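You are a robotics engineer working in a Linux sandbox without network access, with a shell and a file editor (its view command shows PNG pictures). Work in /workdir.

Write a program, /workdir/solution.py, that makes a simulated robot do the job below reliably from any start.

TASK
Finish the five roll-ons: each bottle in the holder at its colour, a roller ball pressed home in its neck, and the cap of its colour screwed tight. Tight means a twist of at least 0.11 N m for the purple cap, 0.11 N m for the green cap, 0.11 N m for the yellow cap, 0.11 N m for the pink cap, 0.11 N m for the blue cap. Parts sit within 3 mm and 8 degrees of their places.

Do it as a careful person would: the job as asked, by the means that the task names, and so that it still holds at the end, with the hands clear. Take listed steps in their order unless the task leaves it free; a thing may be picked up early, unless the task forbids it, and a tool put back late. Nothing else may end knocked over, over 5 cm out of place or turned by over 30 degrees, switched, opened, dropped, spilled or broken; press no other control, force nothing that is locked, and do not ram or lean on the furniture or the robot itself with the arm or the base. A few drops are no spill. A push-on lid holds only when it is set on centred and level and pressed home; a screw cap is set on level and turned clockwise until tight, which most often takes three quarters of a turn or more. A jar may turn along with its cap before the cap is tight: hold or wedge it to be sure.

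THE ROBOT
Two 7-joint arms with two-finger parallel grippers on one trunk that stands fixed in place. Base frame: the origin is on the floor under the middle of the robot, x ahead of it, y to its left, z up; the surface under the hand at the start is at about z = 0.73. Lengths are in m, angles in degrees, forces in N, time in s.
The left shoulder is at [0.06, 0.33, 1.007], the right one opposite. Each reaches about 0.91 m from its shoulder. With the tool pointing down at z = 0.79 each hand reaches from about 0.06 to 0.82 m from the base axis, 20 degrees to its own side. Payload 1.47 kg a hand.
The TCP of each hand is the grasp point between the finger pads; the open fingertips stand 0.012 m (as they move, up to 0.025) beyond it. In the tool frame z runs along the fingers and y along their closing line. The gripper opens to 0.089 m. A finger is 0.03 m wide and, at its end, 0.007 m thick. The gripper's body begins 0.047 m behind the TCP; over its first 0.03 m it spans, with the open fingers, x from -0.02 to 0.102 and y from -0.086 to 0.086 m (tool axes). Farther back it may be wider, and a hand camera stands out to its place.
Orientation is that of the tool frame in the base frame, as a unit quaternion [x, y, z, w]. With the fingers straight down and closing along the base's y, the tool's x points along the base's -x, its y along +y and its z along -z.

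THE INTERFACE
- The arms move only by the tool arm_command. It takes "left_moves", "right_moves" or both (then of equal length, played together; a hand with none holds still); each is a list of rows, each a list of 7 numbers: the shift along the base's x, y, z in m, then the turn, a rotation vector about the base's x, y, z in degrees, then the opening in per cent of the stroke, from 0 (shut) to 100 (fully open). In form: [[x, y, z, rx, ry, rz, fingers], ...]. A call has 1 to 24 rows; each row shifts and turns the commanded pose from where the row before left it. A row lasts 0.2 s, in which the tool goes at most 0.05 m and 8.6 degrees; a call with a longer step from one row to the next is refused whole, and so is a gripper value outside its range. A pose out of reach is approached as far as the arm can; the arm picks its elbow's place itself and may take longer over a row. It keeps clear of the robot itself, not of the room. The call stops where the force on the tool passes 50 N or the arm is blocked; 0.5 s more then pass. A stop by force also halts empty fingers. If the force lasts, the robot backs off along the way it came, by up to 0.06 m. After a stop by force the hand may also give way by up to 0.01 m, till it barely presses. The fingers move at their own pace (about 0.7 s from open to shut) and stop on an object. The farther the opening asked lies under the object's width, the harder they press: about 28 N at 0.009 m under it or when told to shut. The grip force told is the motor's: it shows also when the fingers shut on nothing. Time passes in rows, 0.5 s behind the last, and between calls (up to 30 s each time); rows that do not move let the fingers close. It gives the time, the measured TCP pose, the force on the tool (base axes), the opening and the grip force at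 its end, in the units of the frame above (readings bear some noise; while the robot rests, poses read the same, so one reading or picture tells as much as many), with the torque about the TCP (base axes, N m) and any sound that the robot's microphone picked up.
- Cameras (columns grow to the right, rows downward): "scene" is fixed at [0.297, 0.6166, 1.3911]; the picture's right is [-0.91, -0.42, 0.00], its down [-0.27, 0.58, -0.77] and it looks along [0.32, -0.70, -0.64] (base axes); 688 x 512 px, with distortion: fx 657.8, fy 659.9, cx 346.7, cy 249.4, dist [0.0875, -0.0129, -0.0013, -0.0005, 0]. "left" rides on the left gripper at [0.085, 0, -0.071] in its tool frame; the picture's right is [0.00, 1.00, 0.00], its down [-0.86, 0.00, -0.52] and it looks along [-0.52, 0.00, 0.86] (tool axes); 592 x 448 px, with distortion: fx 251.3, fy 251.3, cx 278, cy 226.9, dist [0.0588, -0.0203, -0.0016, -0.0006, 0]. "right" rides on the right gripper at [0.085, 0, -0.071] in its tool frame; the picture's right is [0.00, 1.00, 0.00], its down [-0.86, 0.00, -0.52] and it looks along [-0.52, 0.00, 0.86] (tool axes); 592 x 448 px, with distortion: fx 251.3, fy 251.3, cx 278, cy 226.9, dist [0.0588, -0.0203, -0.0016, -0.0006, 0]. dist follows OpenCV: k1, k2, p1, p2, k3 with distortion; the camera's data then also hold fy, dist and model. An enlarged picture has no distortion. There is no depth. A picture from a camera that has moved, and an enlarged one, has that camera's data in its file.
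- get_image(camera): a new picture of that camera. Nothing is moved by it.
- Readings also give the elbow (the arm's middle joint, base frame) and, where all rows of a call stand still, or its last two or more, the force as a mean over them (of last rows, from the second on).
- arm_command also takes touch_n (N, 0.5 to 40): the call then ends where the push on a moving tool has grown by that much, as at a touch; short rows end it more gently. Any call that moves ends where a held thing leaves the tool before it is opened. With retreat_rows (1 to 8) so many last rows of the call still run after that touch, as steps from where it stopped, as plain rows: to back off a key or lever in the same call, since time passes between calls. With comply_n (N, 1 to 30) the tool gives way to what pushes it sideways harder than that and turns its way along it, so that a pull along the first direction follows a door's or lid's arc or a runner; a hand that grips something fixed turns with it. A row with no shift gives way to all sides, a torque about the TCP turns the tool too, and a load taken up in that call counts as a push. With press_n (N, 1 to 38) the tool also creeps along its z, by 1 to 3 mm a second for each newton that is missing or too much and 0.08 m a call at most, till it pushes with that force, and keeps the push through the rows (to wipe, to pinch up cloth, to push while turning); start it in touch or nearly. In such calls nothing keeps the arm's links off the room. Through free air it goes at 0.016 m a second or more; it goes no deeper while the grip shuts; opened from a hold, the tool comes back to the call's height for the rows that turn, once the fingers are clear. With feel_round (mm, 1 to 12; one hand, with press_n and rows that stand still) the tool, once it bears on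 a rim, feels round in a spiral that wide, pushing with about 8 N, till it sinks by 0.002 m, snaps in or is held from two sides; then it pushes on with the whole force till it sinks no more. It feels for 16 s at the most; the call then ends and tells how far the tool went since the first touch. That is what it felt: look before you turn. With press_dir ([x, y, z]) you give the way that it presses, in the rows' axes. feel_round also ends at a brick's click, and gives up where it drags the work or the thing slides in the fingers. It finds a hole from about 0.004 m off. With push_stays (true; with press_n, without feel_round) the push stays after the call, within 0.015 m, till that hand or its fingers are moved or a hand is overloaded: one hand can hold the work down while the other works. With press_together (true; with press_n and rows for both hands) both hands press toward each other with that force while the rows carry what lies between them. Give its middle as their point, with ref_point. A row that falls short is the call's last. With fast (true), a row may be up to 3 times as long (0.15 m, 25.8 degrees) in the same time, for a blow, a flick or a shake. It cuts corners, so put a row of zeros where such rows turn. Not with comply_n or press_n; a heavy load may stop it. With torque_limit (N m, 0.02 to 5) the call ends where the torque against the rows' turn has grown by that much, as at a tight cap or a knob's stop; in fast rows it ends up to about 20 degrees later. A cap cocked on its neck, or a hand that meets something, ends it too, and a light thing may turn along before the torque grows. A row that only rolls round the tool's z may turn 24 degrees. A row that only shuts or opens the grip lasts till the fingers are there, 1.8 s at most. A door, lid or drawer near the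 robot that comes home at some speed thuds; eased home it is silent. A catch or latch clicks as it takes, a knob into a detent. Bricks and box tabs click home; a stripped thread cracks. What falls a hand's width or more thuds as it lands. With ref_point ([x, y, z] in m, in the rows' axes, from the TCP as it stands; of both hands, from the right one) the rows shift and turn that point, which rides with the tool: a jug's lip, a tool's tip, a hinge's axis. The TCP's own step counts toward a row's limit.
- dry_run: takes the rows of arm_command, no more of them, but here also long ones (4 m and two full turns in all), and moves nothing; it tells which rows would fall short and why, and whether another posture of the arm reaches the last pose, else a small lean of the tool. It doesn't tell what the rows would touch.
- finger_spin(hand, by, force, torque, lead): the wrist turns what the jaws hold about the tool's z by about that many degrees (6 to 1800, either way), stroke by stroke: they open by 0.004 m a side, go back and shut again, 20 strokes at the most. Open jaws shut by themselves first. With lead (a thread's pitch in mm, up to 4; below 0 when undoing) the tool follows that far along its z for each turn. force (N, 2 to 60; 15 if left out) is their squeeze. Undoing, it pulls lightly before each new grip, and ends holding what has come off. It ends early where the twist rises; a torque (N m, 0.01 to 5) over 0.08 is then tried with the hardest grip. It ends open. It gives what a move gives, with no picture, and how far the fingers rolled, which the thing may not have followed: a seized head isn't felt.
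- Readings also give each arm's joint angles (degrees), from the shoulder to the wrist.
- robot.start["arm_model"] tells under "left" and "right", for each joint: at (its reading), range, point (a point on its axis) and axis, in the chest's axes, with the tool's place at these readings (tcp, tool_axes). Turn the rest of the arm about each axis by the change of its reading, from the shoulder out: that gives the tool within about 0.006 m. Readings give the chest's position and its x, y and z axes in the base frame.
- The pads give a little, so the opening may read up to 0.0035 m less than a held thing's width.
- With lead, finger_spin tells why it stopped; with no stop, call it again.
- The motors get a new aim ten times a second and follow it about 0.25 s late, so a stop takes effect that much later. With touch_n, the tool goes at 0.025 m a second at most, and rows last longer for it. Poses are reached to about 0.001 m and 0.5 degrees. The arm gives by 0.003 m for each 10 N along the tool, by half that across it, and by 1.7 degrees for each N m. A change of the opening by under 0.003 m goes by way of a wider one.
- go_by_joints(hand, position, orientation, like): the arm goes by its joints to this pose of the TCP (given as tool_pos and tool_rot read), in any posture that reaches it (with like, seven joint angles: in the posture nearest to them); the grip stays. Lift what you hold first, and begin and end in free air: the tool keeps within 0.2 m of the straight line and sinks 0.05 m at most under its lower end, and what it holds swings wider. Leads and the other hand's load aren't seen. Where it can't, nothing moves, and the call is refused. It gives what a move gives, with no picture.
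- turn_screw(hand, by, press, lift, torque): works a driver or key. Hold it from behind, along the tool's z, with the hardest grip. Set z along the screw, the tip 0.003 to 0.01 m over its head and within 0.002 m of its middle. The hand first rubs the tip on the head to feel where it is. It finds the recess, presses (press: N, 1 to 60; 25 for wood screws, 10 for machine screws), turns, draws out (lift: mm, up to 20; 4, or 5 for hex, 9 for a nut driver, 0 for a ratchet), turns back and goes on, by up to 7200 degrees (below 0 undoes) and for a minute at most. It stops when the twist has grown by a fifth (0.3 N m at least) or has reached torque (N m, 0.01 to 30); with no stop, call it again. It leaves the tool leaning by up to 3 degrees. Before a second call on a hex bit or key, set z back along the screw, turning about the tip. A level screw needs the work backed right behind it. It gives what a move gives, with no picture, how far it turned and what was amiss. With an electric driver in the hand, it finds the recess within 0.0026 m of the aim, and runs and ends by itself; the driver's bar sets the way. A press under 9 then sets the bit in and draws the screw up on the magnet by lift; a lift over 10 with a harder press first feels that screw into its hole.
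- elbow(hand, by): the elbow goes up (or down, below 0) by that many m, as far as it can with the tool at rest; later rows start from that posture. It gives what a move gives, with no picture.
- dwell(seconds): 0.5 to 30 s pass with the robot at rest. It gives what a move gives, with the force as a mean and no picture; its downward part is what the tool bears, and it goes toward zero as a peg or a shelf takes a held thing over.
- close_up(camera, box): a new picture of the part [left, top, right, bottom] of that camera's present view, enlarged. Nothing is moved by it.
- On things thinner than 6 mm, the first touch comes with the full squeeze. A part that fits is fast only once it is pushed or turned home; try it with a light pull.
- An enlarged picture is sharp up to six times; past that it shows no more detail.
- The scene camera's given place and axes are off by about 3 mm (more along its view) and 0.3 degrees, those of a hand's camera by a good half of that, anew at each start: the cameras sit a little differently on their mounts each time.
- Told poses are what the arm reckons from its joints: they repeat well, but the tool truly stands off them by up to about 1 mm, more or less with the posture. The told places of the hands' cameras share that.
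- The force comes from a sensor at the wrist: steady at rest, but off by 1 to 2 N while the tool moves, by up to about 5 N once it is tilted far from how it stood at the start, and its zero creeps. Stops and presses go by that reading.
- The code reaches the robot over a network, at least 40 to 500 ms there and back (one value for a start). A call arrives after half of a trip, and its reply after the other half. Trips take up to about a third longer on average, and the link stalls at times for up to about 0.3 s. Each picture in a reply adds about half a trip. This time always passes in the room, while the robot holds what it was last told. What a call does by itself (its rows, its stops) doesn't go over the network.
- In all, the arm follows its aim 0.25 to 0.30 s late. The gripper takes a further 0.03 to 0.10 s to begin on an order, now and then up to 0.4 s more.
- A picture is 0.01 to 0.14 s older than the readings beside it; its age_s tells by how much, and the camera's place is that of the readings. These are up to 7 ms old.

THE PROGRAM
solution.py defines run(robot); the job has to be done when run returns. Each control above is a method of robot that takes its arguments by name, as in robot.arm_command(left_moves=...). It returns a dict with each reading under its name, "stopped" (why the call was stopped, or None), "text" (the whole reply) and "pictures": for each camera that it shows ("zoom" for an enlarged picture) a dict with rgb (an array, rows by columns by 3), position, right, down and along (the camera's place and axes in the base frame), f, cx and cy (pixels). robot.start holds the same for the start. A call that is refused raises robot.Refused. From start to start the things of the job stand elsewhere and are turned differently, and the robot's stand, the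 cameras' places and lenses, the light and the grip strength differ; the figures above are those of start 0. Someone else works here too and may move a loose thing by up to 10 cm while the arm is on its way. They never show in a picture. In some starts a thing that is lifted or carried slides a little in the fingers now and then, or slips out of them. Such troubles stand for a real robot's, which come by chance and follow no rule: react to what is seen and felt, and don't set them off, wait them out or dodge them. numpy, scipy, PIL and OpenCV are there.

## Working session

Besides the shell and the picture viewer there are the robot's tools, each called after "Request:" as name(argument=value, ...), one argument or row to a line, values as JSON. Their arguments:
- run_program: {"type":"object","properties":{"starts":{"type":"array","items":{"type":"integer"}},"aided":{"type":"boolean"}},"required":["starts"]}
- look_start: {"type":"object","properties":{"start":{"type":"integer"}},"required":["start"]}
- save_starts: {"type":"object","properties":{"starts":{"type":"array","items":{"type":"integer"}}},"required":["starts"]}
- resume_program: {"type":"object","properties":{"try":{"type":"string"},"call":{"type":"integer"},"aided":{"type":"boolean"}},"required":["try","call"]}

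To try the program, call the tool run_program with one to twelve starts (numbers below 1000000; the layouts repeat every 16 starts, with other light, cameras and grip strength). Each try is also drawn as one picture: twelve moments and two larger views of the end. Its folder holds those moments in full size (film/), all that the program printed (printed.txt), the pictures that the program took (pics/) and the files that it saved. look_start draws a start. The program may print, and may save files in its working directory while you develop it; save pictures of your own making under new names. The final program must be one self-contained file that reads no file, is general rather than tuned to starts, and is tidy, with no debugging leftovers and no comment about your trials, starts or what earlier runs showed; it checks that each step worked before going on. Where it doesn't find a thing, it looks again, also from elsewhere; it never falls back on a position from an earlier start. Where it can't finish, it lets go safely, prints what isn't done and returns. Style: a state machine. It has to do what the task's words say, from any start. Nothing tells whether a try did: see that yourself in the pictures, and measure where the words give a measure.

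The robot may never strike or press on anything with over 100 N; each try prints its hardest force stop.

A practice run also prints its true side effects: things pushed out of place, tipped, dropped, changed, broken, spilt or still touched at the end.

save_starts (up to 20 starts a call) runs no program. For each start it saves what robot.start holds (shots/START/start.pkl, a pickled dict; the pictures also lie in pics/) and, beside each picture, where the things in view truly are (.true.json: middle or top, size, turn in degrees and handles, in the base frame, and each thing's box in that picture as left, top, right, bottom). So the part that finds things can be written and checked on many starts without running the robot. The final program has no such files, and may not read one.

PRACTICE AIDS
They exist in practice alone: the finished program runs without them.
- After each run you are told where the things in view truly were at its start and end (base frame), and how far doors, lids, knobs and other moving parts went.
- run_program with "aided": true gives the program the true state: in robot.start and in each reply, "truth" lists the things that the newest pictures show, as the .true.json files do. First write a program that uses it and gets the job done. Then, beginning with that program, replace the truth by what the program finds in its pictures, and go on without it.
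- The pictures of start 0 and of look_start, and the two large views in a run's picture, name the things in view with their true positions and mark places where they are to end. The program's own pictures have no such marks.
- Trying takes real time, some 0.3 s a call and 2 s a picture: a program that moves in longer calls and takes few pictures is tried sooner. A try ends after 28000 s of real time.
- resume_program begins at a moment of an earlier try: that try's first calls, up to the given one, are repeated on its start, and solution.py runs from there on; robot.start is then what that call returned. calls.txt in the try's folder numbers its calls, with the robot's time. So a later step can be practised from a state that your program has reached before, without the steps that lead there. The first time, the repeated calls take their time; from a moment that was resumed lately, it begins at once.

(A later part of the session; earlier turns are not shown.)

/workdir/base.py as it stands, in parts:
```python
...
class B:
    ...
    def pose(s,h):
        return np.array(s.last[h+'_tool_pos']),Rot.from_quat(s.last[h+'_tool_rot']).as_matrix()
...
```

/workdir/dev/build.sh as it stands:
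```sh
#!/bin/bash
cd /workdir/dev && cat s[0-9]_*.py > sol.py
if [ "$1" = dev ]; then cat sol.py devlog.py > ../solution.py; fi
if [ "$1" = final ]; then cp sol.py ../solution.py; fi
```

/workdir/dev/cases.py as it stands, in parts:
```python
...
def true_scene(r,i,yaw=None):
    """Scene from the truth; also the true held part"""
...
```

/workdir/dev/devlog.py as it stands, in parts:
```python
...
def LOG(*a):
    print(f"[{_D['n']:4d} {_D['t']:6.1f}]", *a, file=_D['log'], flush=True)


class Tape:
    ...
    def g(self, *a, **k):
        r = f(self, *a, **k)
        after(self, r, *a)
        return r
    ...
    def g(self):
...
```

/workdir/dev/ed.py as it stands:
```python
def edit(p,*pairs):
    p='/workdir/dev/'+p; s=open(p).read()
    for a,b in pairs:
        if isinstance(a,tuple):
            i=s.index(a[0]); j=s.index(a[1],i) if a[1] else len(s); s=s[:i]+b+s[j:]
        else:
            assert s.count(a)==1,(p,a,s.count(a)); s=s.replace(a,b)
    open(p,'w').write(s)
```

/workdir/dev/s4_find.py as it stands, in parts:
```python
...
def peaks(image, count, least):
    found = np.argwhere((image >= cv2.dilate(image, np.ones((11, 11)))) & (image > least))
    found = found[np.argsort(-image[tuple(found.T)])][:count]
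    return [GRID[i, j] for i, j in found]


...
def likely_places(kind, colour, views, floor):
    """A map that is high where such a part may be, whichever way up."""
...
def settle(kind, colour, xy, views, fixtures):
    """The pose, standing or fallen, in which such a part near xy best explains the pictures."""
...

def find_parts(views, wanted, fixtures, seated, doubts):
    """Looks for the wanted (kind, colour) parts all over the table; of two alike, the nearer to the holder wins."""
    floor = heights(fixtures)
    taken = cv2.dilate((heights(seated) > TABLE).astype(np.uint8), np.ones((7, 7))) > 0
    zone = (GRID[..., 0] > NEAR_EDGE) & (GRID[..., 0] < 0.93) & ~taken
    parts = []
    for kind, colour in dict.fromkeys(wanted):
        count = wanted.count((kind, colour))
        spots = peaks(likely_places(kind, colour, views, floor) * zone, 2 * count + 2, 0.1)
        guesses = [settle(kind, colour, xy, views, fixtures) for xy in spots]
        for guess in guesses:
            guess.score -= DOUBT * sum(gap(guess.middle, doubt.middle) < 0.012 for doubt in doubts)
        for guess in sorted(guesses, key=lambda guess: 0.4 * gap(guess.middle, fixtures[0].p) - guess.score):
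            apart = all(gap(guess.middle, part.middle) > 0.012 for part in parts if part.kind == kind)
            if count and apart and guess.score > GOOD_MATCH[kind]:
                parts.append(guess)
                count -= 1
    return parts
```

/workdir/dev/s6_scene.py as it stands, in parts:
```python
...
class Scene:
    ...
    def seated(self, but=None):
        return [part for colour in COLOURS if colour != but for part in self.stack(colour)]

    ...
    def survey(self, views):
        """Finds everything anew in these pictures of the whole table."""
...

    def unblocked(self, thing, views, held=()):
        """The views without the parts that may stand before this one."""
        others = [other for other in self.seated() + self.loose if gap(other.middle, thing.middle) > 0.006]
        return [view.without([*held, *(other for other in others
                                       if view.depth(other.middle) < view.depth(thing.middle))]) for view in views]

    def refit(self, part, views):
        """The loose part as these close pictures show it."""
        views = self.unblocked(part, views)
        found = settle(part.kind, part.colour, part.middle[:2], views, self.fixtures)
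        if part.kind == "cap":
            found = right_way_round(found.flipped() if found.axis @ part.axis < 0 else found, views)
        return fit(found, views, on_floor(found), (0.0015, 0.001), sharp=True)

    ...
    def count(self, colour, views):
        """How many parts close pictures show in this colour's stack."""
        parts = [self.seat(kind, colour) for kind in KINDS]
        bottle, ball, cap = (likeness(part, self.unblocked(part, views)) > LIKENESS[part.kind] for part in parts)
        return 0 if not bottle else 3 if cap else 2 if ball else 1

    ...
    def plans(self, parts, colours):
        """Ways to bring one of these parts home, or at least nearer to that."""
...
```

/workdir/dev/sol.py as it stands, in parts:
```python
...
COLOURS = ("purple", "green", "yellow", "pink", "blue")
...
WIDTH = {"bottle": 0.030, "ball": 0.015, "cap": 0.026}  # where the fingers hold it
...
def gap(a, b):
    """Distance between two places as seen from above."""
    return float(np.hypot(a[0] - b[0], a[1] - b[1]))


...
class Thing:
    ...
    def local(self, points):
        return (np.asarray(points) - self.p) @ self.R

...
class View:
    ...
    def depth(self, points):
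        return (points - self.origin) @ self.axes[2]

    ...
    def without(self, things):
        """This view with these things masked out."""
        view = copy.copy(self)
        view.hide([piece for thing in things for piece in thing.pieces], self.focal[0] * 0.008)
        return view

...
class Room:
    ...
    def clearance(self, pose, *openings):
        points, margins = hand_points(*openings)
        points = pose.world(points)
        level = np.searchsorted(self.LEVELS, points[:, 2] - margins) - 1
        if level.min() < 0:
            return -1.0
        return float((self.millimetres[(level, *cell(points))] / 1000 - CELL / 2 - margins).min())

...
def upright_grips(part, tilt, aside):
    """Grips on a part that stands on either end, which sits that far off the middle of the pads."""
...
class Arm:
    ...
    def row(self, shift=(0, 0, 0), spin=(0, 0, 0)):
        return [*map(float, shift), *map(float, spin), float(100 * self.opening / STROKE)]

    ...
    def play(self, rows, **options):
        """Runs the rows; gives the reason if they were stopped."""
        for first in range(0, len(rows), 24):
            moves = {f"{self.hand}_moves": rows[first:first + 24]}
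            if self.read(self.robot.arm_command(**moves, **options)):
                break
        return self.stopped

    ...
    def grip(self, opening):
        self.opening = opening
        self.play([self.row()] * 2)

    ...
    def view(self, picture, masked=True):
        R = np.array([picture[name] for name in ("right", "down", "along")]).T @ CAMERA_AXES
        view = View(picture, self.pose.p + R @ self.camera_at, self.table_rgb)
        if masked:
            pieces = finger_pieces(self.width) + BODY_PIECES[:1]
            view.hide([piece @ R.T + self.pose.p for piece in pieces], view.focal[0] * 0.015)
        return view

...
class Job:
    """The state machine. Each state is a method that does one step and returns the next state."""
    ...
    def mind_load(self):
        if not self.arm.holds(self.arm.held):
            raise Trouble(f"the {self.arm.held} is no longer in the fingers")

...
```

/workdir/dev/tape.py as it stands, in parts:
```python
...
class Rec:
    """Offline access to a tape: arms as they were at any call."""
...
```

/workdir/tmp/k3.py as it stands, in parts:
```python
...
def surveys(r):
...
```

View /workdir/tmp/a.png

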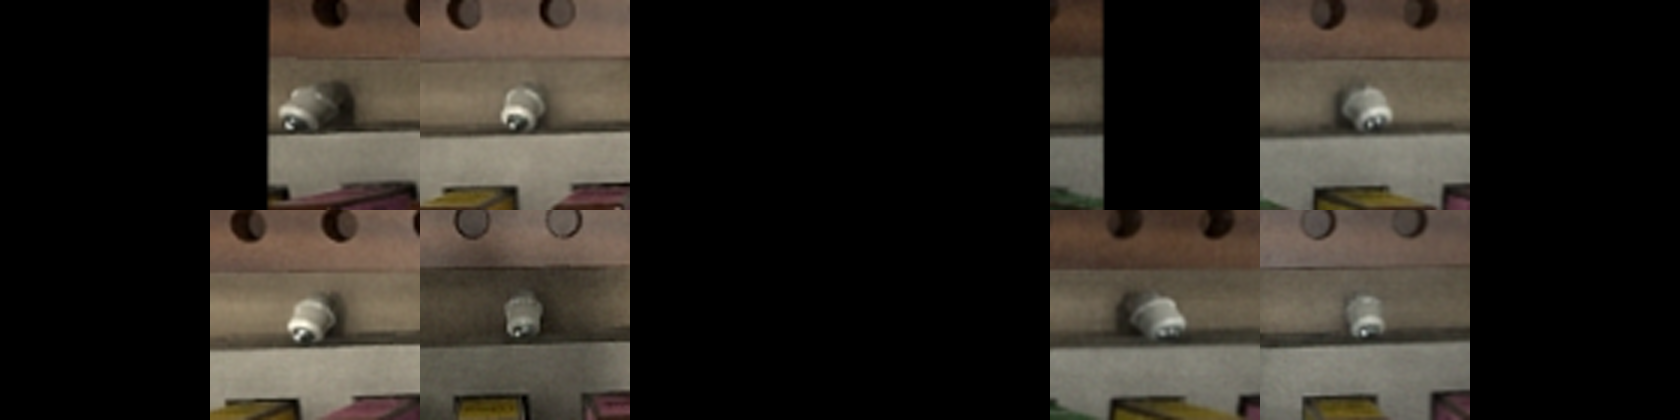

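```bash
cd /workdir/dev && cat > /tmp/e.py <<'EOF'
from ed import edit
edit('s4_find.py',
('''        count = wanted.count((kind, colour))
        spots = peaks(likely_places(kind, colour, views, floor) * zone, 2 * count + 2, 0.1)
        guesses = [settle(kind, colour, xy, views, fixtures) for xy in spots]
''','''        count = wanted.count((kind, colour))
        seen = [view.without(lookalikes(kind, fixtures)) for view in views]
        spots = peaks(likely_places(kind, colour, seen, floor) * zone, count + (8 if kind == "ball" else 3), 0.1)
        guesses = [settle(kind, colour, xy, seen, fixtures) for xy in spots]
'''),
('''def find_parts(''','''def lookalikes(kind, fixtures):
    """The fixtures that such a part does not stand out from: a ball is as white as the holder."""
    return [fixture for fixture in fixtures if (kind, fixture.kind) == ("ball", "holder")]


def find_parts('''))
edit('s6_scene.py',
('''    def unblocked(self, thing, views, held=()):
        """The views without the parts that may stand before this one."""
        others = [other for other in self.seated() + self.loose if gap(other.middle, thing.middle) > 0.006]
        return [view.without([*held, *(other for other in others
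                                       if view.depth(other.middle) < view.depth(thing.middle))]) for view in views]
''','''    def unblocked(self, thing, views, masked=()):
        """The views without the masked things and without the parts that may stand before this one."""
        others = [other for other in self.seated() + self.loose if gap(other.middle, thing.middle) > 0.006]
        return [view.without([*masked, *(other for other in others
                                         if view.depth(other.middle) < view.depth(thing.middle))]) for view in views]
'''),
('''        views = self.unblocked(part, views)
        found = settle(''','''        views = self.unblocked(part, views, lookalikes(part.kind, self.fixtures))
        found = settle('''))
EOF
PYTHONPATH=. python3 /tmp/e.py && ./build.sh final && cd .. && cat > tmp/k6.py <<'EOF'
import sys,time; sys.path.insert(0,'/workdir/dev'); sys.path.insert(0,'/workdir/tmp')
from cases import *
from k3 import surveys
r=Rec('021_start79'); S=surveys(r)
for I,hp,hy in S[2:4]:
    V=[r.view(i) for i in I]; sc,_=true_scene(r,I[-1],hy); sc.filled={c:2 for c in COLOURS}; sc.filled['purple']=1; t=time.process_time(); sc.survey(V)
    B=[p for p in sc.loose if p.kind=='ball']; print([(p.middle,p.lying) for p in B],time.process_time()-t)
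    P=sc.plans(B,['purple']); print([(p.hand,round(p.cost,1),p.grip.yaw,p.grip.tilt,p.opening,p.colour) for p in P[:4]])
    room=sc.room(B[0]); print([(a,max((round(room.clearance(g,.015,.023)*1000,1),g.yaw) for g in upright_grips(B[0],0,a))) for a in (0,.003,.006,.009)], sc.holder.local(B[0].middle), sc.rack.local(B[0].middle))
EOF
python3 tmp/k6.py; sed -n 1,80p tmp/p7.py
```

```text
[(array([ 0.664 , -0.0474,  0.743 ]), np.False_)] 6.6758804
[]
[(0, (-1.5, 345)), (0.003, (-1.5, 345)), (0.006, (-1.5, 345)), (0.009, (-1.5, 345))] [0.0158 0.0534 0.013 ] [ 0.0231 -0.0414  0.013 ]
[(array([ 0.6644, -0.047 ,  0.743 ]), np.False_)] 5.593923305000001
[]
[(0, (-1.5, 345)), (0.003, (-1.5, 345)), (0.006, (-1.5, 345)), (0.009, (-1.5, 345))] [0.0156 0.054  0.013 ] [-0.022   0.0411  0.013 ]
from p5 import *
w=int(sys.argv[1]); rng=np.random.default_rng(w); ok=0; N=150; bad=[]
for n in range(N):
    s=int(rng.integers(16)); sc=scene(s); level=1; kind='ball'
    mine=[p for p in sc.loose if p.kind==kind]; src=mine[rng.integers(5)]; col=COLOURS[rng.integers(5)]
    sc.loose=[p for p in sc.loose if KINDS.index(p.kind)>level]; sc.filled={c:level+(c!=col) for c in COLOURS}
    H=np.maximum(sc.strangers,heights(sc.fixtures+sc.loose))>TABLE
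    while True:
        if w: p=resting(kind,None,src.middle[:2]+rng.normal(0,.025,2),TABLE,rng.uniform(0,360),LYING_PITCH[kind]); G=H
        else: a=rng.uniform(0,6.28); p=standing(kind,None,src.middle[:2]+rng.uniform(.03,.1)*np.array([np.cos(a),np.sin(a)]),TABLE); G=cv2.dilate(H.astype('u1'),np.ones((7,7)))>0
        if not (G&(heights([p])>TABLE)).any(): break
    sc.loose.append(p); t0=time.time(); r,out=chain(sc,level); ok+=r
    if not r:
        j=cell(p.middle)[1]; b=GRID_X[np.argmax((sc.strangers[:,j]>TABLE)&(GRID_X>.72))]
        bad.append((s,p)); print(s,p.middle[:2].round(3),round(p.yaw),'to board',round(b-p.middle[0],3),'rack',sc.rack.local(p.middle)[:2].round(3),'holder',sc.holder.local(p.middle)[:2].round(3),len(out),flush=True)
print(ok,'of',N); pickle.dump(bad,open(f'tmp/bad_{w}.pkl','wb'))
```

```bash
cd /workdir && cat > dev/t_slip.py <<'EOF'


_RNG = {}
_carry = Job.carry
def _chaos(self):
    rng = _RNG.setdefault('r', np.random.default_rng(int(abs(self.robot.start['left_tool_pos'][0]) * 1e4 + abs(self.robot.start['right_tool_pos'][1]) * 1e7)))
    arm = self.arm; kind = arm.held.kind
    if self.plan.colour and rng.random() < {'bottle': 0.45, 'ball': 0.25, 'cap': 0.15}[kind] and _RNG.get(kind, 0) < {'bottle': 3, 'ball': 2, 'cap': 1}[kind]:
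        _RNG[kind] = _RNG.get(kind, 0) + 1
        LOG('CHAOS drop', arm.held, arm.pose.p)
        arm.opening = WIDTH[kind] + 0.008
        arm.play([arm.row(np.r_[rng.normal(0, 0.005, 2), 0])] * 2); arm.grip(0)
        self.mind_load()
    return _carry(self)
_chaos.__name__ = 'carry'
Job.carry = _chaos
EOF
cat dev/sol.py dev/devlog.py dev/t_slip.py > solution.py && python3 -c "import solution"
```

```text
(no output)
```

Request:
run_program(
  starts=[80,82,83,85,86,87,92,93],
  aided=true,
)

```text
start 80: the program ran to its end; ended at 1814 s after 846 calls; force stops 0; side effects: none; picture: runs/022_start80/film.png
truly, at the start (base frame, m): bottle holder middle [0.626, 0.008, 0.746], turned -84.0 degrees; purple bottle middle [0.512, 0.257, 0.766], turned 12.0 degrees; green bottle middle [0.76, 0.149, 0.766], turned -21.0 degrees; yellow bottle middle [0.611, 0.298, 0.766], turned 4.0 degrees; pink bottle middle [0.381, 0.098, 0.766], turned 137.0 degrees; blue bottle middle [0.721, 0.22, 0.766], turned 87.0 degrees; roller ball middle [0.733, 0.147, 0.738], turned 152.0 degrees; purple cap middle [0.625, -0.272, 0.747], turned 103.0 degrees; roller ball middle [0.791, 0.031, 0.743], turned -69.0 degrees; green cap middle [0.576, -0.205, 0.747], turned 19.0 degrees; roller ball middle [0.796, -0.026, 0.743], turned -120.0 degrees; yellow cap middle [0.537, -0.022, 0.747], turned 162.0 degrees; roller ball middle [0.736, -0.067, 0.75], turned 93.0 degrees; pink cap middle [0.648, -0.217, 0.747], turned 123.0 degrees; roller ball middle [0.738, -0.108, 0.75], turned 93.0 degrees; blue cap middle [0.461, -0.255, 0.747], turned 59.0 degrees
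truly, at the end (base frame, m): bottle holder middle [0.626, 0.008, 0.746], turned -84.0 degrees; purple bottle middle [0.614, 0.123, 0.778], turned 7.0 degrees; green bottle middle [0.62, 0.065, 0.778], turned -82.0 degrees; yellow bottle middle [0.626, 0.007, 0.778], turned -83.0 degrees; pink bottle middle [0.632, -0.05, 0.778], turned 97.0 degrees; blue bottle middle [0.638, -0.108, 0.778], turned -83.0 degrees; purple cap middle [0.614, 0.123, 0.818], turned 150.0 degrees; green cap middle [0.62, 0.065, 0.818], turned 51.0 degrees; yellow cap middle [0.626, 0.007, 0.818], turned 179.0 degrees; pink cap middle [0.632, -0.05, 0.818], turned 152.0 degrees; blue cap middle [0.638, -0.108, 0.818], turned 61.0 degrees; blue peg middle [0.39, -0.678, 0.754], turned 90.0 degrees; thumb nut middle [0.55, 0.475, 0.737], turned 90.0 degrees; thumb nut middle [0.55, 0.417, 0.737], turned 90.0 degrees; peg strip middle [0.48, -0.678, 0.74], turned -90.0 degrees; thumb nut middle [0.606, 0.475, 0.737], turned 90.0 degrees
carry: the blue bottle is no longer in the fingers
carry: the blue bottle is no longer in the fingers
grasp: the left arm was stopped on its way: stopped in row 9 (left hand): the held thing left the tool; the commanded pose is now the measured one
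carry: the roller ball is no longer in the fingers
grasp: the fingers did not shut on the roller ball
5 of 5 roll-ons are finished.

start 82: the program ran to its end; ended at 1365 s after 514 calls; force stops 0; side effects: none; picture: runs/022_start82/film.png
truly, at the start (base frame, m): bottle holder middle [0.52, -0.069, 0.746], turned -86.0 degrees; purple bottle middle [0.52, 0.145, 0.766], turned 48.0 degrees; green bottle middle [0.588, 0.19, 0.766], turned -69.0 degrees; yellow bottle middle [0.547, 0.284, 0.766], turned -51.0 degrees; pink bottle middle [0.389, 0.003, 0.766], turned -110.0 degrees; blue bottle middle [0.594, 0.121, 0.766], turned -23.0 degrees; roller ball middle [0.649, 0.131, 0.743], turned -51.0 degrees; purple cap middle [0.564, -0.262, 0.747], turned 6.0 degrees; roller ball middle [0.67, -0.018, 0.75], turned 90.0 degrees; green cap middle [0.616, -0.195, 0.747], turned -2.0 degrees; roller ball middle [0.611, -0.02, 0.743], turned -2.0 degrees; yellow cap middle [0.373, -0.245, 0.747], turned -17.0 degrees; roller ball middle [0.67, -0.102, 0.75], turned 90.0 degrees; pink cap middle [0.64, -0.362, 0.747], turned -118.0 degrees; roller ball middle [0.744, -0.157, 0.743], turned 72.0 degrees; blue cap middle [0.561, -0.328, 0.747], turned -141.0 degrees
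truly, at the end (base frame, m): bottle holder middle [0.52, -0.069, 0.746], turned -86.0 degrees; purple bottle middle [0.513, 0.046, 0.778], turned 93.0 degrees; green bottle middle [0.517, -0.011, 0.778], turned -178.0 degrees; yellow bottle middle [0.521, -0.07, 0.778], turned -87.0 degrees; pink bottle middle [0.524, -0.127, 0.778], turned -87.0 degrees; blue bottle middle [0.528, -0.185, 0.778], turned -86.0 degrees; roller ball middle [0.524, -0.127, 0.818], turned -81.0 degrees; purple cap middle [0.513, 0.046, 0.818], turned 95.0 degrees; roller ball middle [0.517, -0.011, 0.818], turned 89.0 degrees; green cap middle [0.517, -0.011, 0.818], turned 12.0 degrees; roller ball middle [0.528, -0.185, 0.818], turned 0.0 degrees; yellow cap middle [0.521, -0.07, 0.818], turned -3.0 degrees; roller ball middle [0.521, -0.07, 0.818], turned 105.0 degrees; pink cap middle [0.524, -0.127, 0.818], turned -74.0 degrees; roller ball middle [0.513, 0.046, 0.818], turned 72.0 degrees; blue cap middle [0.528, -0.185, 0.818], turned -126.0 degrees
carry: the pink bottle is no longer in the fingers
grasp: the fingers did not shut on the roller ball
5 of 5 roll-ons are finished.

start 83: the program ran to its end; ended at 1802 s after 799 calls; force stops 0; side effects: bottle green was dropped, not set down; bottle purple was dropped, not set down; picture: runs/022_start83/film.png
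truly, at the start (base frame, m): bottle holder middle [0.504, -0.046, 0.746], turned -86.0 degrees; purple bottle middle [0.502, 0.307, 0.766], turned 55.0 degrees; green bottle middle [0.665, 0.154, 0.766], turned -128.0 degrees; yellow bottle middle [0.626, 0.289, 0.766], turned 171.0 degrees; pink bottle middle [0.34, 0.081, 0.766], turned -132.0 degrees; blue bottle middle [0.566, 0.175, 0.766], turned 162.0 degrees; roller ball middle [0.583, 0.046, 0.743], turned 143.0 degrees; purple cap middle [0.603, -0.277, 0.747], turned 83.0 degrees; roller ball middle [0.614, 0.128, 0.743], turned 116.0 degrees; green cap middle [0.676, -0.206, 0.747], turned -2.0 degrees; roller ball middle [0.665, -0.056, 0.75], turned 93.0 degrees; yellow cap middle [0.527, -0.271, 0.747], turned -171.0 degrees; roller ball middle [0.725, -0.055, 0.743], turned 32.0 degrees; pink cap middle [0.732, -0.188, 0.747], turned -144.0 degrees; roller ball middle [0.745, -0.122, 0.743], turned 148.0 degrees; blue cap middle [0.587, -0.331, 0.747], turned -137.0 degrees
truly, at the end (base frame, m): bottle holder middle [0.504, -0.046, 0.746], turned -86.0 degrees; purple bottle middle [0.495, 0.07, 0.778], turned -87.0 degrees; green bottle middle [0.5, 0.012, 0.778], turned -176.0 degrees; yellow bottle middle [0.504, -0.046, 0.778], turned 95.0 degrees; pink bottle middle [0.508, -0.104, 0.778], turned -175.0 degrees; blue bottle middle [0.512, -0.161, 0.778], turned 96.0 degrees; purple cap middle [0.495, 0.07, 0.818], turned 106.0 degrees; green cap middle [0.5, 0.012, 0.818], turned 42.0 degrees; roller ball middle [0.495, 0.07, 0.818], turned 108.0 degrees; yellow cap middle [0.504, -0.046, 0.818], turned -139.0 degrees; pink cap middle [0.508, -0.104, 0.818], turned -129.0 degrees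; blue cap middle [0.512, -0.161, 0.818], turned -106.0 degrees; thumb nut middle [0.5, 0.425, 0.737], turned 90.0 degrees; thumb nut middle [0.5, 0.367, 0.737], turned 90.0 degrees; thumb nut middle [0.556, 0.425, 0.737], turned 90.0 degrees; blue peg middle [0.34, -0.728, 0.754], turned 90.0 degrees
carry: the purple bottle is no longer in the fingers
carry: the green bottle is no longer in the fingers
carry: the purple bottle is no longer in the fingers
grasp: the fingers did not shut on the roller ball
carry: the roller ball is no longer in the fingers
carry: the roller ball is no longer in the fingers
approach: the roller ball is not where it was
carry: the purple cap is no longer in the fingers
5 of 5 roll-ons are finished.

start 85: the program ran to its end; ended at 1577 s after 649 calls; force stops 0; side effects: none; picture: runs/022_start85/film.png
truly, at the start (base frame, m): bottle holder middle [0.496, -0.004, 0.746], turned -90.0 degrees; purple bottle middle [0.492, 0.321, 0.766], turned 45.0 degrees; green bottle middle [0.608, 0.281, 0.766], turned 4.0 degrees; yellow bottle middle [0.675, 0.325, 0.766], turned -167.0 degrees; pink bottle middle [0.481, 0.211, 0.766], turned 22.0 degrees; blue bottle middle [0.694, 0.194, 0.766], turned -95.0 degrees; roller ball middle [0.63, 0.13, 0.743], turned -112.0 degrees; purple cap middle [0.621, -0.295, 0.747], turned 108.0 degrees; roller ball middle [0.581, 0.116, 0.743], turned -115.0 degrees; green cap middle [0.525, -0.213, 0.747], turned -73.0 degrees; roller ball middle [0.67, -0.01, 0.75], turned 90.0 degrees; yellow cap middle [0.33, -0.106, 0.747], turned -110.0 degrees; roller ball middle [0.595, -0.165, 0.743], turned 167.0 degrees; pink cap middle [0.59, -0.228, 0.747], turned 98.0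 degrees; roller ball middle [0.652, -0.247, 0.743], turned -7.0 degrees; blue cap middle [0.406, -0.288, 0.747], turned 81.0 degrees
truly, at the end (base frame, m): bottle holder middle [0.496, -0.004, 0.746], turned -90.0 degrees; purple bottle middle [0.495, 0.112, 0.778], turned 0.0 degrees; green bottle middle [0.495, 0.054, 0.778], turned 0.0 degrees; yellow bottle middle [0.496, -0.004, 0.778], turned 91.0 degrees; pink bottle middle [0.496, -0.062, 0.778], turned -1.0 degrees; blue bottle middle [0.497, -0.12, 0.778], turned 179.0 degrees; roller ball middle [0.497, -0.12, 0.818], turned -128.0 degrees; purple cap middle [0.495, 0.112, 0.818], turned 153.0 degrees; roller ball middle [0.496, -0.004, 0.818], turned -36.0 degrees; green cap middle [0.495, 0.054, 0.819], turned -42.0 degrees; roller ball middle [0.496, 0.054, 0.818], turned 105.0 degrees; yellow cap middle [0.496, -0.004, 0.818], turned -115.0 degrees; roller ball middle [0.495, 0.112, 0.818], turned -164.0 degrees; pink cap middle [0.496, -0.062, 0.819], turned 114.0 degrees; roller ball middle [0.496, -0.062, 0.818], turned 7.0 degrees; blue cap middle [0.497, -0.12, 0.819], turned 111.0 degrees
carry: the green bottle is no longer in the fingers
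carry: the yellow bottle is no longer in the fingers
carry: the yellow bottle is no longer in the fingers
carry: the roller ball is no longer in the fingers
carry: the yellow cap is no longer in the fingers
5 of 5 roll-ons are finished.

start 86: the program ran to its end; ended at 2348 s after 1137 calls; force stops 0; side effects: bottle green was dropped, not set down; bottle yellow was dropped, not set down; bottle pink was dropped, not set down; picture: runs/022_start86/film.png
truly, at the start (base frame, m): bottle holder middle [0.563, 0.023, 0.746], turned 60.0 degrees; purple bottle middle [0.539, 0.307, 0.766], turned 18.0 degrees; green bottle middle [0.781, 0.224, 0.766], turned 64.0 degrees; yellow bottle middle [0.683, 0.352, 0.766], turned -155.0 degrees; pink bottle middle [0.626, 0.284, 0.766], turned 148.0 degrees; blue bottle middle [0.682, 0.249, 0.766], turned 113.0 degrees; roller ball middle [0.827, 0.007, 0.743], turned 115.0 degrees; purple cap middle [0.757, -0.332, 0.747], turned -77.0 degrees; roller ball middle [0.706, -0.088, 0.743], turned -4.0 degrees; green cap middle [0.653, -0.233, 0.747], turned 101.0 degrees; roller ball middle [0.702, 0.038, 0.743], turned -74.0 degrees; yellow cap middle [0.626, -0.163, 0.747], turned -70.0 degrees; roller ball middle [0.724, -0.053, 0.743], turned 177.0 degrees; pink cap middle [0.729, -0.266, 0.747], turned 75.0 degrees; roller ball middle [0.837, -0.094, 0.743], turned 60.0 degrees; blue cap middle [0.532, -0.215, 0.747], turned 72.0 degrees
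truly, at the end (base frame, m): bottle holder middle [0.563, 0.023, 0.746], turned 60.0 degrees; purple bottle middle [0.506, -0.078, 0.778], turned -31.0 degrees; green bottle middle [0.535, -0.027, 0.778], turned 61.0 degrees; yellow bottle middle [0.563, 0.023, 0.778], turned 151.0 degrees; pink bottle middle [0.593, 0.073, 0.778], turned -120.0 degrees; blue bottle middle [0.621, 0.124, 0.778], turned 61.0 degrees; purple cap middle [0.506, -0.078, 0.819], turned -46.0 degrees; green cap middle [0.535, -0.027, 0.818], turned 115.0 degrees; yellow cap middle [0.563, 0.023, 0.818], turned -54.0 degrees; roller ball middle [0.731, -0.036, 0.738], turned 158.0 degrees; pink cap middle [0.729, -0.266, 0.747], turned 75.0 degrees; blue cap middle [0.621, 0.124, 0.818], turned 103.0 degrees; blue peg middle [0.44, -0.678, 0.754], turned 90.0 degrees; thumb nut middle [0.6, 0.475, 0.737], turned 90.0 degrees; thumb nut middle [0.6, 0.417, 0.737], turned 90.0 degrees; peg strip middle [0.53, -0.678, 0.74], turned -90.0 degrees
carry: the yellow bottle is no longer in the fingers
grasp: the left arm was stopped on its way: stopped in row 9 (left hand): the held thing left the tool; the commanded pose is now the measured one
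carry: the pink bottle is no longer in the fingers
carry: the green bottle is no longer in the fingers
grasp: the right arm was stopped on its way: stopped in row 8 (right hand): the held thing left the tool; the commanded pose is now the measured one
carry: the roller ball is no longer in the fingers
approach: the roller ball is not where it was
approach: the roller ball is not where it was
approach: the roller ball is not where it was
approach: the roller ball is not where it was
carry: the roller ball is no longer in the fingers
approach: the roller ball is not where it was
approach: the roller ball is not where it was
choose: there is no way to take the roller ball
approach: the roller ball is not where it was
approach: the roller ball is not where it was
approach: the roller ball is not where it was
approach: the roller ball is not where it was
choose: there is no way to take the roller ball
approach: the roller ball is not where it was
approach: the roller ball is not where it was
approach: the roller ball is not where it was
Not done: the pink roll-on (no ball, no cap).
4 of 5 roll-ons are finished.

start 87: the program ran to its end; ended at 1310 s after 614 calls; force stops 0; side effects: none; picture: runs/022_start87/film.png
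truly, at the start (base frame, m): bottle holder middle [0.528, 0.018, 0.746], turned -85.0 degrees; purple bottle middle [0.646, 0.356, 0.766], turned -117.0 degrees; green bottle middle [0.658, 0.253, 0.766], turned -81.0 degrees; yellow bottle middle [0.783, 0.27, 0.766], turned -56.0 degrees; pink bottle middle [0.502, 0.225, 0.766], turned -151.0 degrees; blue bottle middle [0.595, 0.236, 0.766], turned 23.0 degrees; roller ball middle [0.722, 0.118, 0.743], turned -151.0 degrees; purple cap middle [0.579, -0.205, 0.747], turned 10.0 degrees; roller ball middle [0.657, 0.004, 0.75], turned 88.0 degrees; green cap middle [0.636, -0.216, 0.747], turned 57.0 degrees; roller ball middle [0.736, 0.036, 0.743], turned -15.0 degrees; yellow cap middle [0.526, -0.234, 0.747], turned -5.0 degrees; roller ball middle [0.735, -0.059, 0.743], turned -13.0 degrees; pink cap middle [0.65, -0.285, 0.747], turned -90.0 degrees; roller ball middle [0.728, -0.171, 0.743], turned 138.0 degrees; blue cap middle [0.452, -0.226, 0.747], turned -161.0 degrees
truly, at the end (base frame, m): bottle holder middle [0.528, 0.018, 0.746], turned -85.0 degrees; purple bottle middle [0.519, 0.134, 0.778], turned -84.0 degrees; green bottle middle [0.523, 0.076, 0.778], turned -177.0 degrees; yellow bottle middle [0.529, 0.018, 0.778], turned -175.0 degrees; pink bottle middle [0.533, -0.04, 0.778], turned -177.0 degrees; blue bottle middle [0.537, -0.097, 0.778], turned -87.0 degrees; purple cap middle [0.519, 0.134, 0.818], turned 42.0 degrees; roller ball middle [0.523, 0.076, 0.818], turned 87.0 degrees; green cap middle [0.523, 0.076, 0.818], turned 86.0 degrees; roller ball middle [0.529, 0.018, 0.818], turned -15.0 degrees; yellow cap middle [0.529, 0.018, 0.818], turned 13.0 degrees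; roller ball middle [0.533, -0.04, 0.818], turned -7.0 degrees; pink cap middle [0.533, -0.04, 0.818], turned -62.0 degrees; blue cap middle [0.537, -0.097, 0.819], turned -144.0 degrees; blue peg middle [0.34, -0.678, 0.754], turned 90.0 degrees; thumb nut middle [0.556, 0.417, 0.737], turned 90.0 degrees
carry: the green bottle is no longer in the fingers
grasp: the left arm was stopped on its way: stopped in row 7 (left hand): the held thing left the tool; the commanded pose is now the measured one
carry: the pink bottle is no longer in the fingers
carry: the pink bottle is no longer in the fingers
carry: the pink cap is no longer in the fingers
5 of 5 roll-ons are finished.

start 92: the program ran to its end; ended at 1948 s after 727 calls; force stops 0; side effects: bottle pink was dropped, not set down; bottle green was dropped, not set down; bottle blue was dropped, not set down; picture: runs/022_start92/film.png
truly, at the start (base frame, m): bottle holder middle [0.568, -0.007, 0.746], turned -90.0 degrees; purple bottle middle [0.489, 0.356, 0.766], turned -11.0 degrees; green bottle middle [0.62, 0.262, 0.766], turned -37.0 degrees; yellow bottle middle [0.641, 0.328, 0.766], turned 15.0 degrees; pink bottle middle [0.472, 0.295, 0.766], turned -18.0 degrees; blue bottle middle [0.54, 0.262, 0.766], turned 39.0 degrees; roller ball middle [0.715, 0.177, 0.743], turned -2.0 degrees; purple cap middle [0.543, -0.369, 0.747], turned -47.0 degrees; roller ball middle [0.67, 0.032, 0.75], turned 90.0 degrees; green cap middle [0.605, -0.199, 0.747], turned -107.0 degrees; roller ball middle [0.726, 0.054, 0.743], turned 21.0 degrees; yellow cap middle [0.415, -0.206, 0.747], turned 7.0 degrees; roller ball middle [0.728, -0.123, 0.743], turned 0.0 degrees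; pink cap middle [0.702, -0.252, 0.747], turned 112.0 degrees; roller ball middle [0.744, -0.074, 0.743], turned -115.0 degrees; blue cap middle [0.609, -0.254, 0.747], turned 53.0 degrees
truly, at the end (base frame, m): bottle holder middle [0.569, -0.007, 0.746], turned -90.0 degrees; purple bottle middle [0.568, 0.109, 0.778], turned -91.0 degrees; green bottle middle [0.569, 0.05, 0.778], turned 0.0 degrees; yellow bottle middle [0.569, -0.007, 0.778], turned 1.0 degrees; pink bottle middle [0.569, -0.066, 0.778], turned -89.0 degrees; blue bottle middle [0.569, -0.123, 0.778], turned 91.0 degrees; roller ball middle [0.569, -0.123, 0.818], turned -4.0 degrees; purple cap middle [0.568, 0.109, 0.818], turned -3.0 degrees; roller ball middle [0.569, -0.066, 0.818], turned 90.0 degrees; green cap middle [0.569, 0.05, 0.818], turned -138.0 degrees; roller ball middle [0.569, 0.05, 0.818], turned 35.0 degrees; yellow cap middle [0.569, -0.007, 0.818], turned 38.0 degrees; pink cap middle [0.569, -0.066, 0.818], turned 136.0 degrees; roller ball middle [0.568, 0.109, 0.818], turned -84.0 degrees; blue cap middle [0.569, -0.123, 0.818], turned 39.0 degrees; thumb nut middle [0.5, 0.475, 0.737], turned 90.0 degrees
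carry: the green bottle is no longer in the fingers
carry: the pink bottle is no longer in the fingers
carry: the blue bottle is no longer in the fingers
carry: the roller ball is no longer in the fingers
carry: the pink cap is no longer in the fingers
5 of 5 roll-ons are finished.

start 93: the program ran to its end; ended at 1761 s after 847 calls; force stops 0; side effects: bottle blue was dropped, not set down; bottle pink was dropped, not set down; picture: runs/022_start93/film.png
truly, at the start (base frame, m): bottle holder middle [0.534, 0.083, 0.746], turned -99.0 degrees; purple bottle middle [0.466, 0.393, 0.766], turned 145.0 degrees; green bottle middle [0.694, 0.289, 0.766], turned -91.0 degrees; yellow bottle middle [0.555, 0.405, 0.766], turned 32.0 degrees; pink bottle middle [0.417, 0.239, 0.766], turned -8.0 degrees; blue bottle middle [0.527, 0.299, 0.766], turned -93.0 degrees; roller ball middle [0.751, 0.171, 0.743], turned -78.0 degrees; purple cap middle [0.635, -0.24, 0.747], turned -129.0 degrees; roller ball middle [0.736, 0.136, 0.743], turned 0.0 degrees; green cap middle [0.589, -0.12, 0.747], turned 74.0 degrees; roller ball middle [0.724, 0.089, 0.743], turned 48.0 degrees; yellow cap middle [0.484, -0.117, 0.747], turned 102.0 degrees; roller ball middle [0.688, -0.049, 0.743], turned -82.0 degrees; pink cap middle [0.732, -0.137, 0.747], turned -154.0 degrees; roller ball middle [0.629, -0.075, 0.743], turned 166.0 degrees; blue cap middle [0.678, -0.115, 0.747], turned -149.0 degrees
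truly, at the end (base frame, m): bottle holder middle [0.535, 0.083, 0.746], turned -99.0 degrees; purple bottle middle [0.552, 0.198, 0.778], turned 81.0 degrees; green bottle middle [0.543, 0.141, 0.778], turned -99.0 degrees; yellow bottle middle [0.535, 0.083, 0.778], turned -98.0 degrees; pink bottle middle [0.525, 0.026, 0.778], turned -100.0 degrees; blue bottle middle [0.517, -0.032, 0.778], turned -100.0 degrees; purple cap middle [0.552, 0.198, 0.818], turned -91.0 degrees; green cap middle [0.543, 0.141, 0.818], turned 104.0 degrees; yellow cap middle [0.535, 0.083, 0.818], turned 117.0 degrees; pink cap middle [0.525, 0.026, 0.818], turned -169.0 degrees; blue cap middle [0.517, -0.032, 0.819], turned -134.0 degrees; blue peg middle [0.34, -0.578, 0.754], turned 90.0 degrees; peg strip middle [0.43, -0.578, 0.74], turned -90.0 degrees; thumb nut middle [0.5, 0.517, 0.737], turned 90.0 degrees; thumb nut middle [0.5, 0.575, 0.737], turned 90.0 degrees; thumb nut middle [0.556, 0.517, 0.737], turned 90.0 degrees
carry: the pink bottle is no longer in the fingers
carry: the left arm was stopped on its way: stopped in row 9 (left hand): the held thing left the tool; the commanded pose is now the measured one
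carry: the blue bottle is no longer in the fingers
carry: the blue bottle is no longer in the fingers
grasp: the left arm was stopped on its way: stopped in row 8 (left hand): the held thing left the tool; the commanded pose is now the measured one
carry: the roller ball is no longer in the fingers
carry: the roller ball is no longer in the fingers
5 of 5 roll-ons are finished.
```

```bash
cd /workdir && dev/build.sh final
```

```text
(no output)
```

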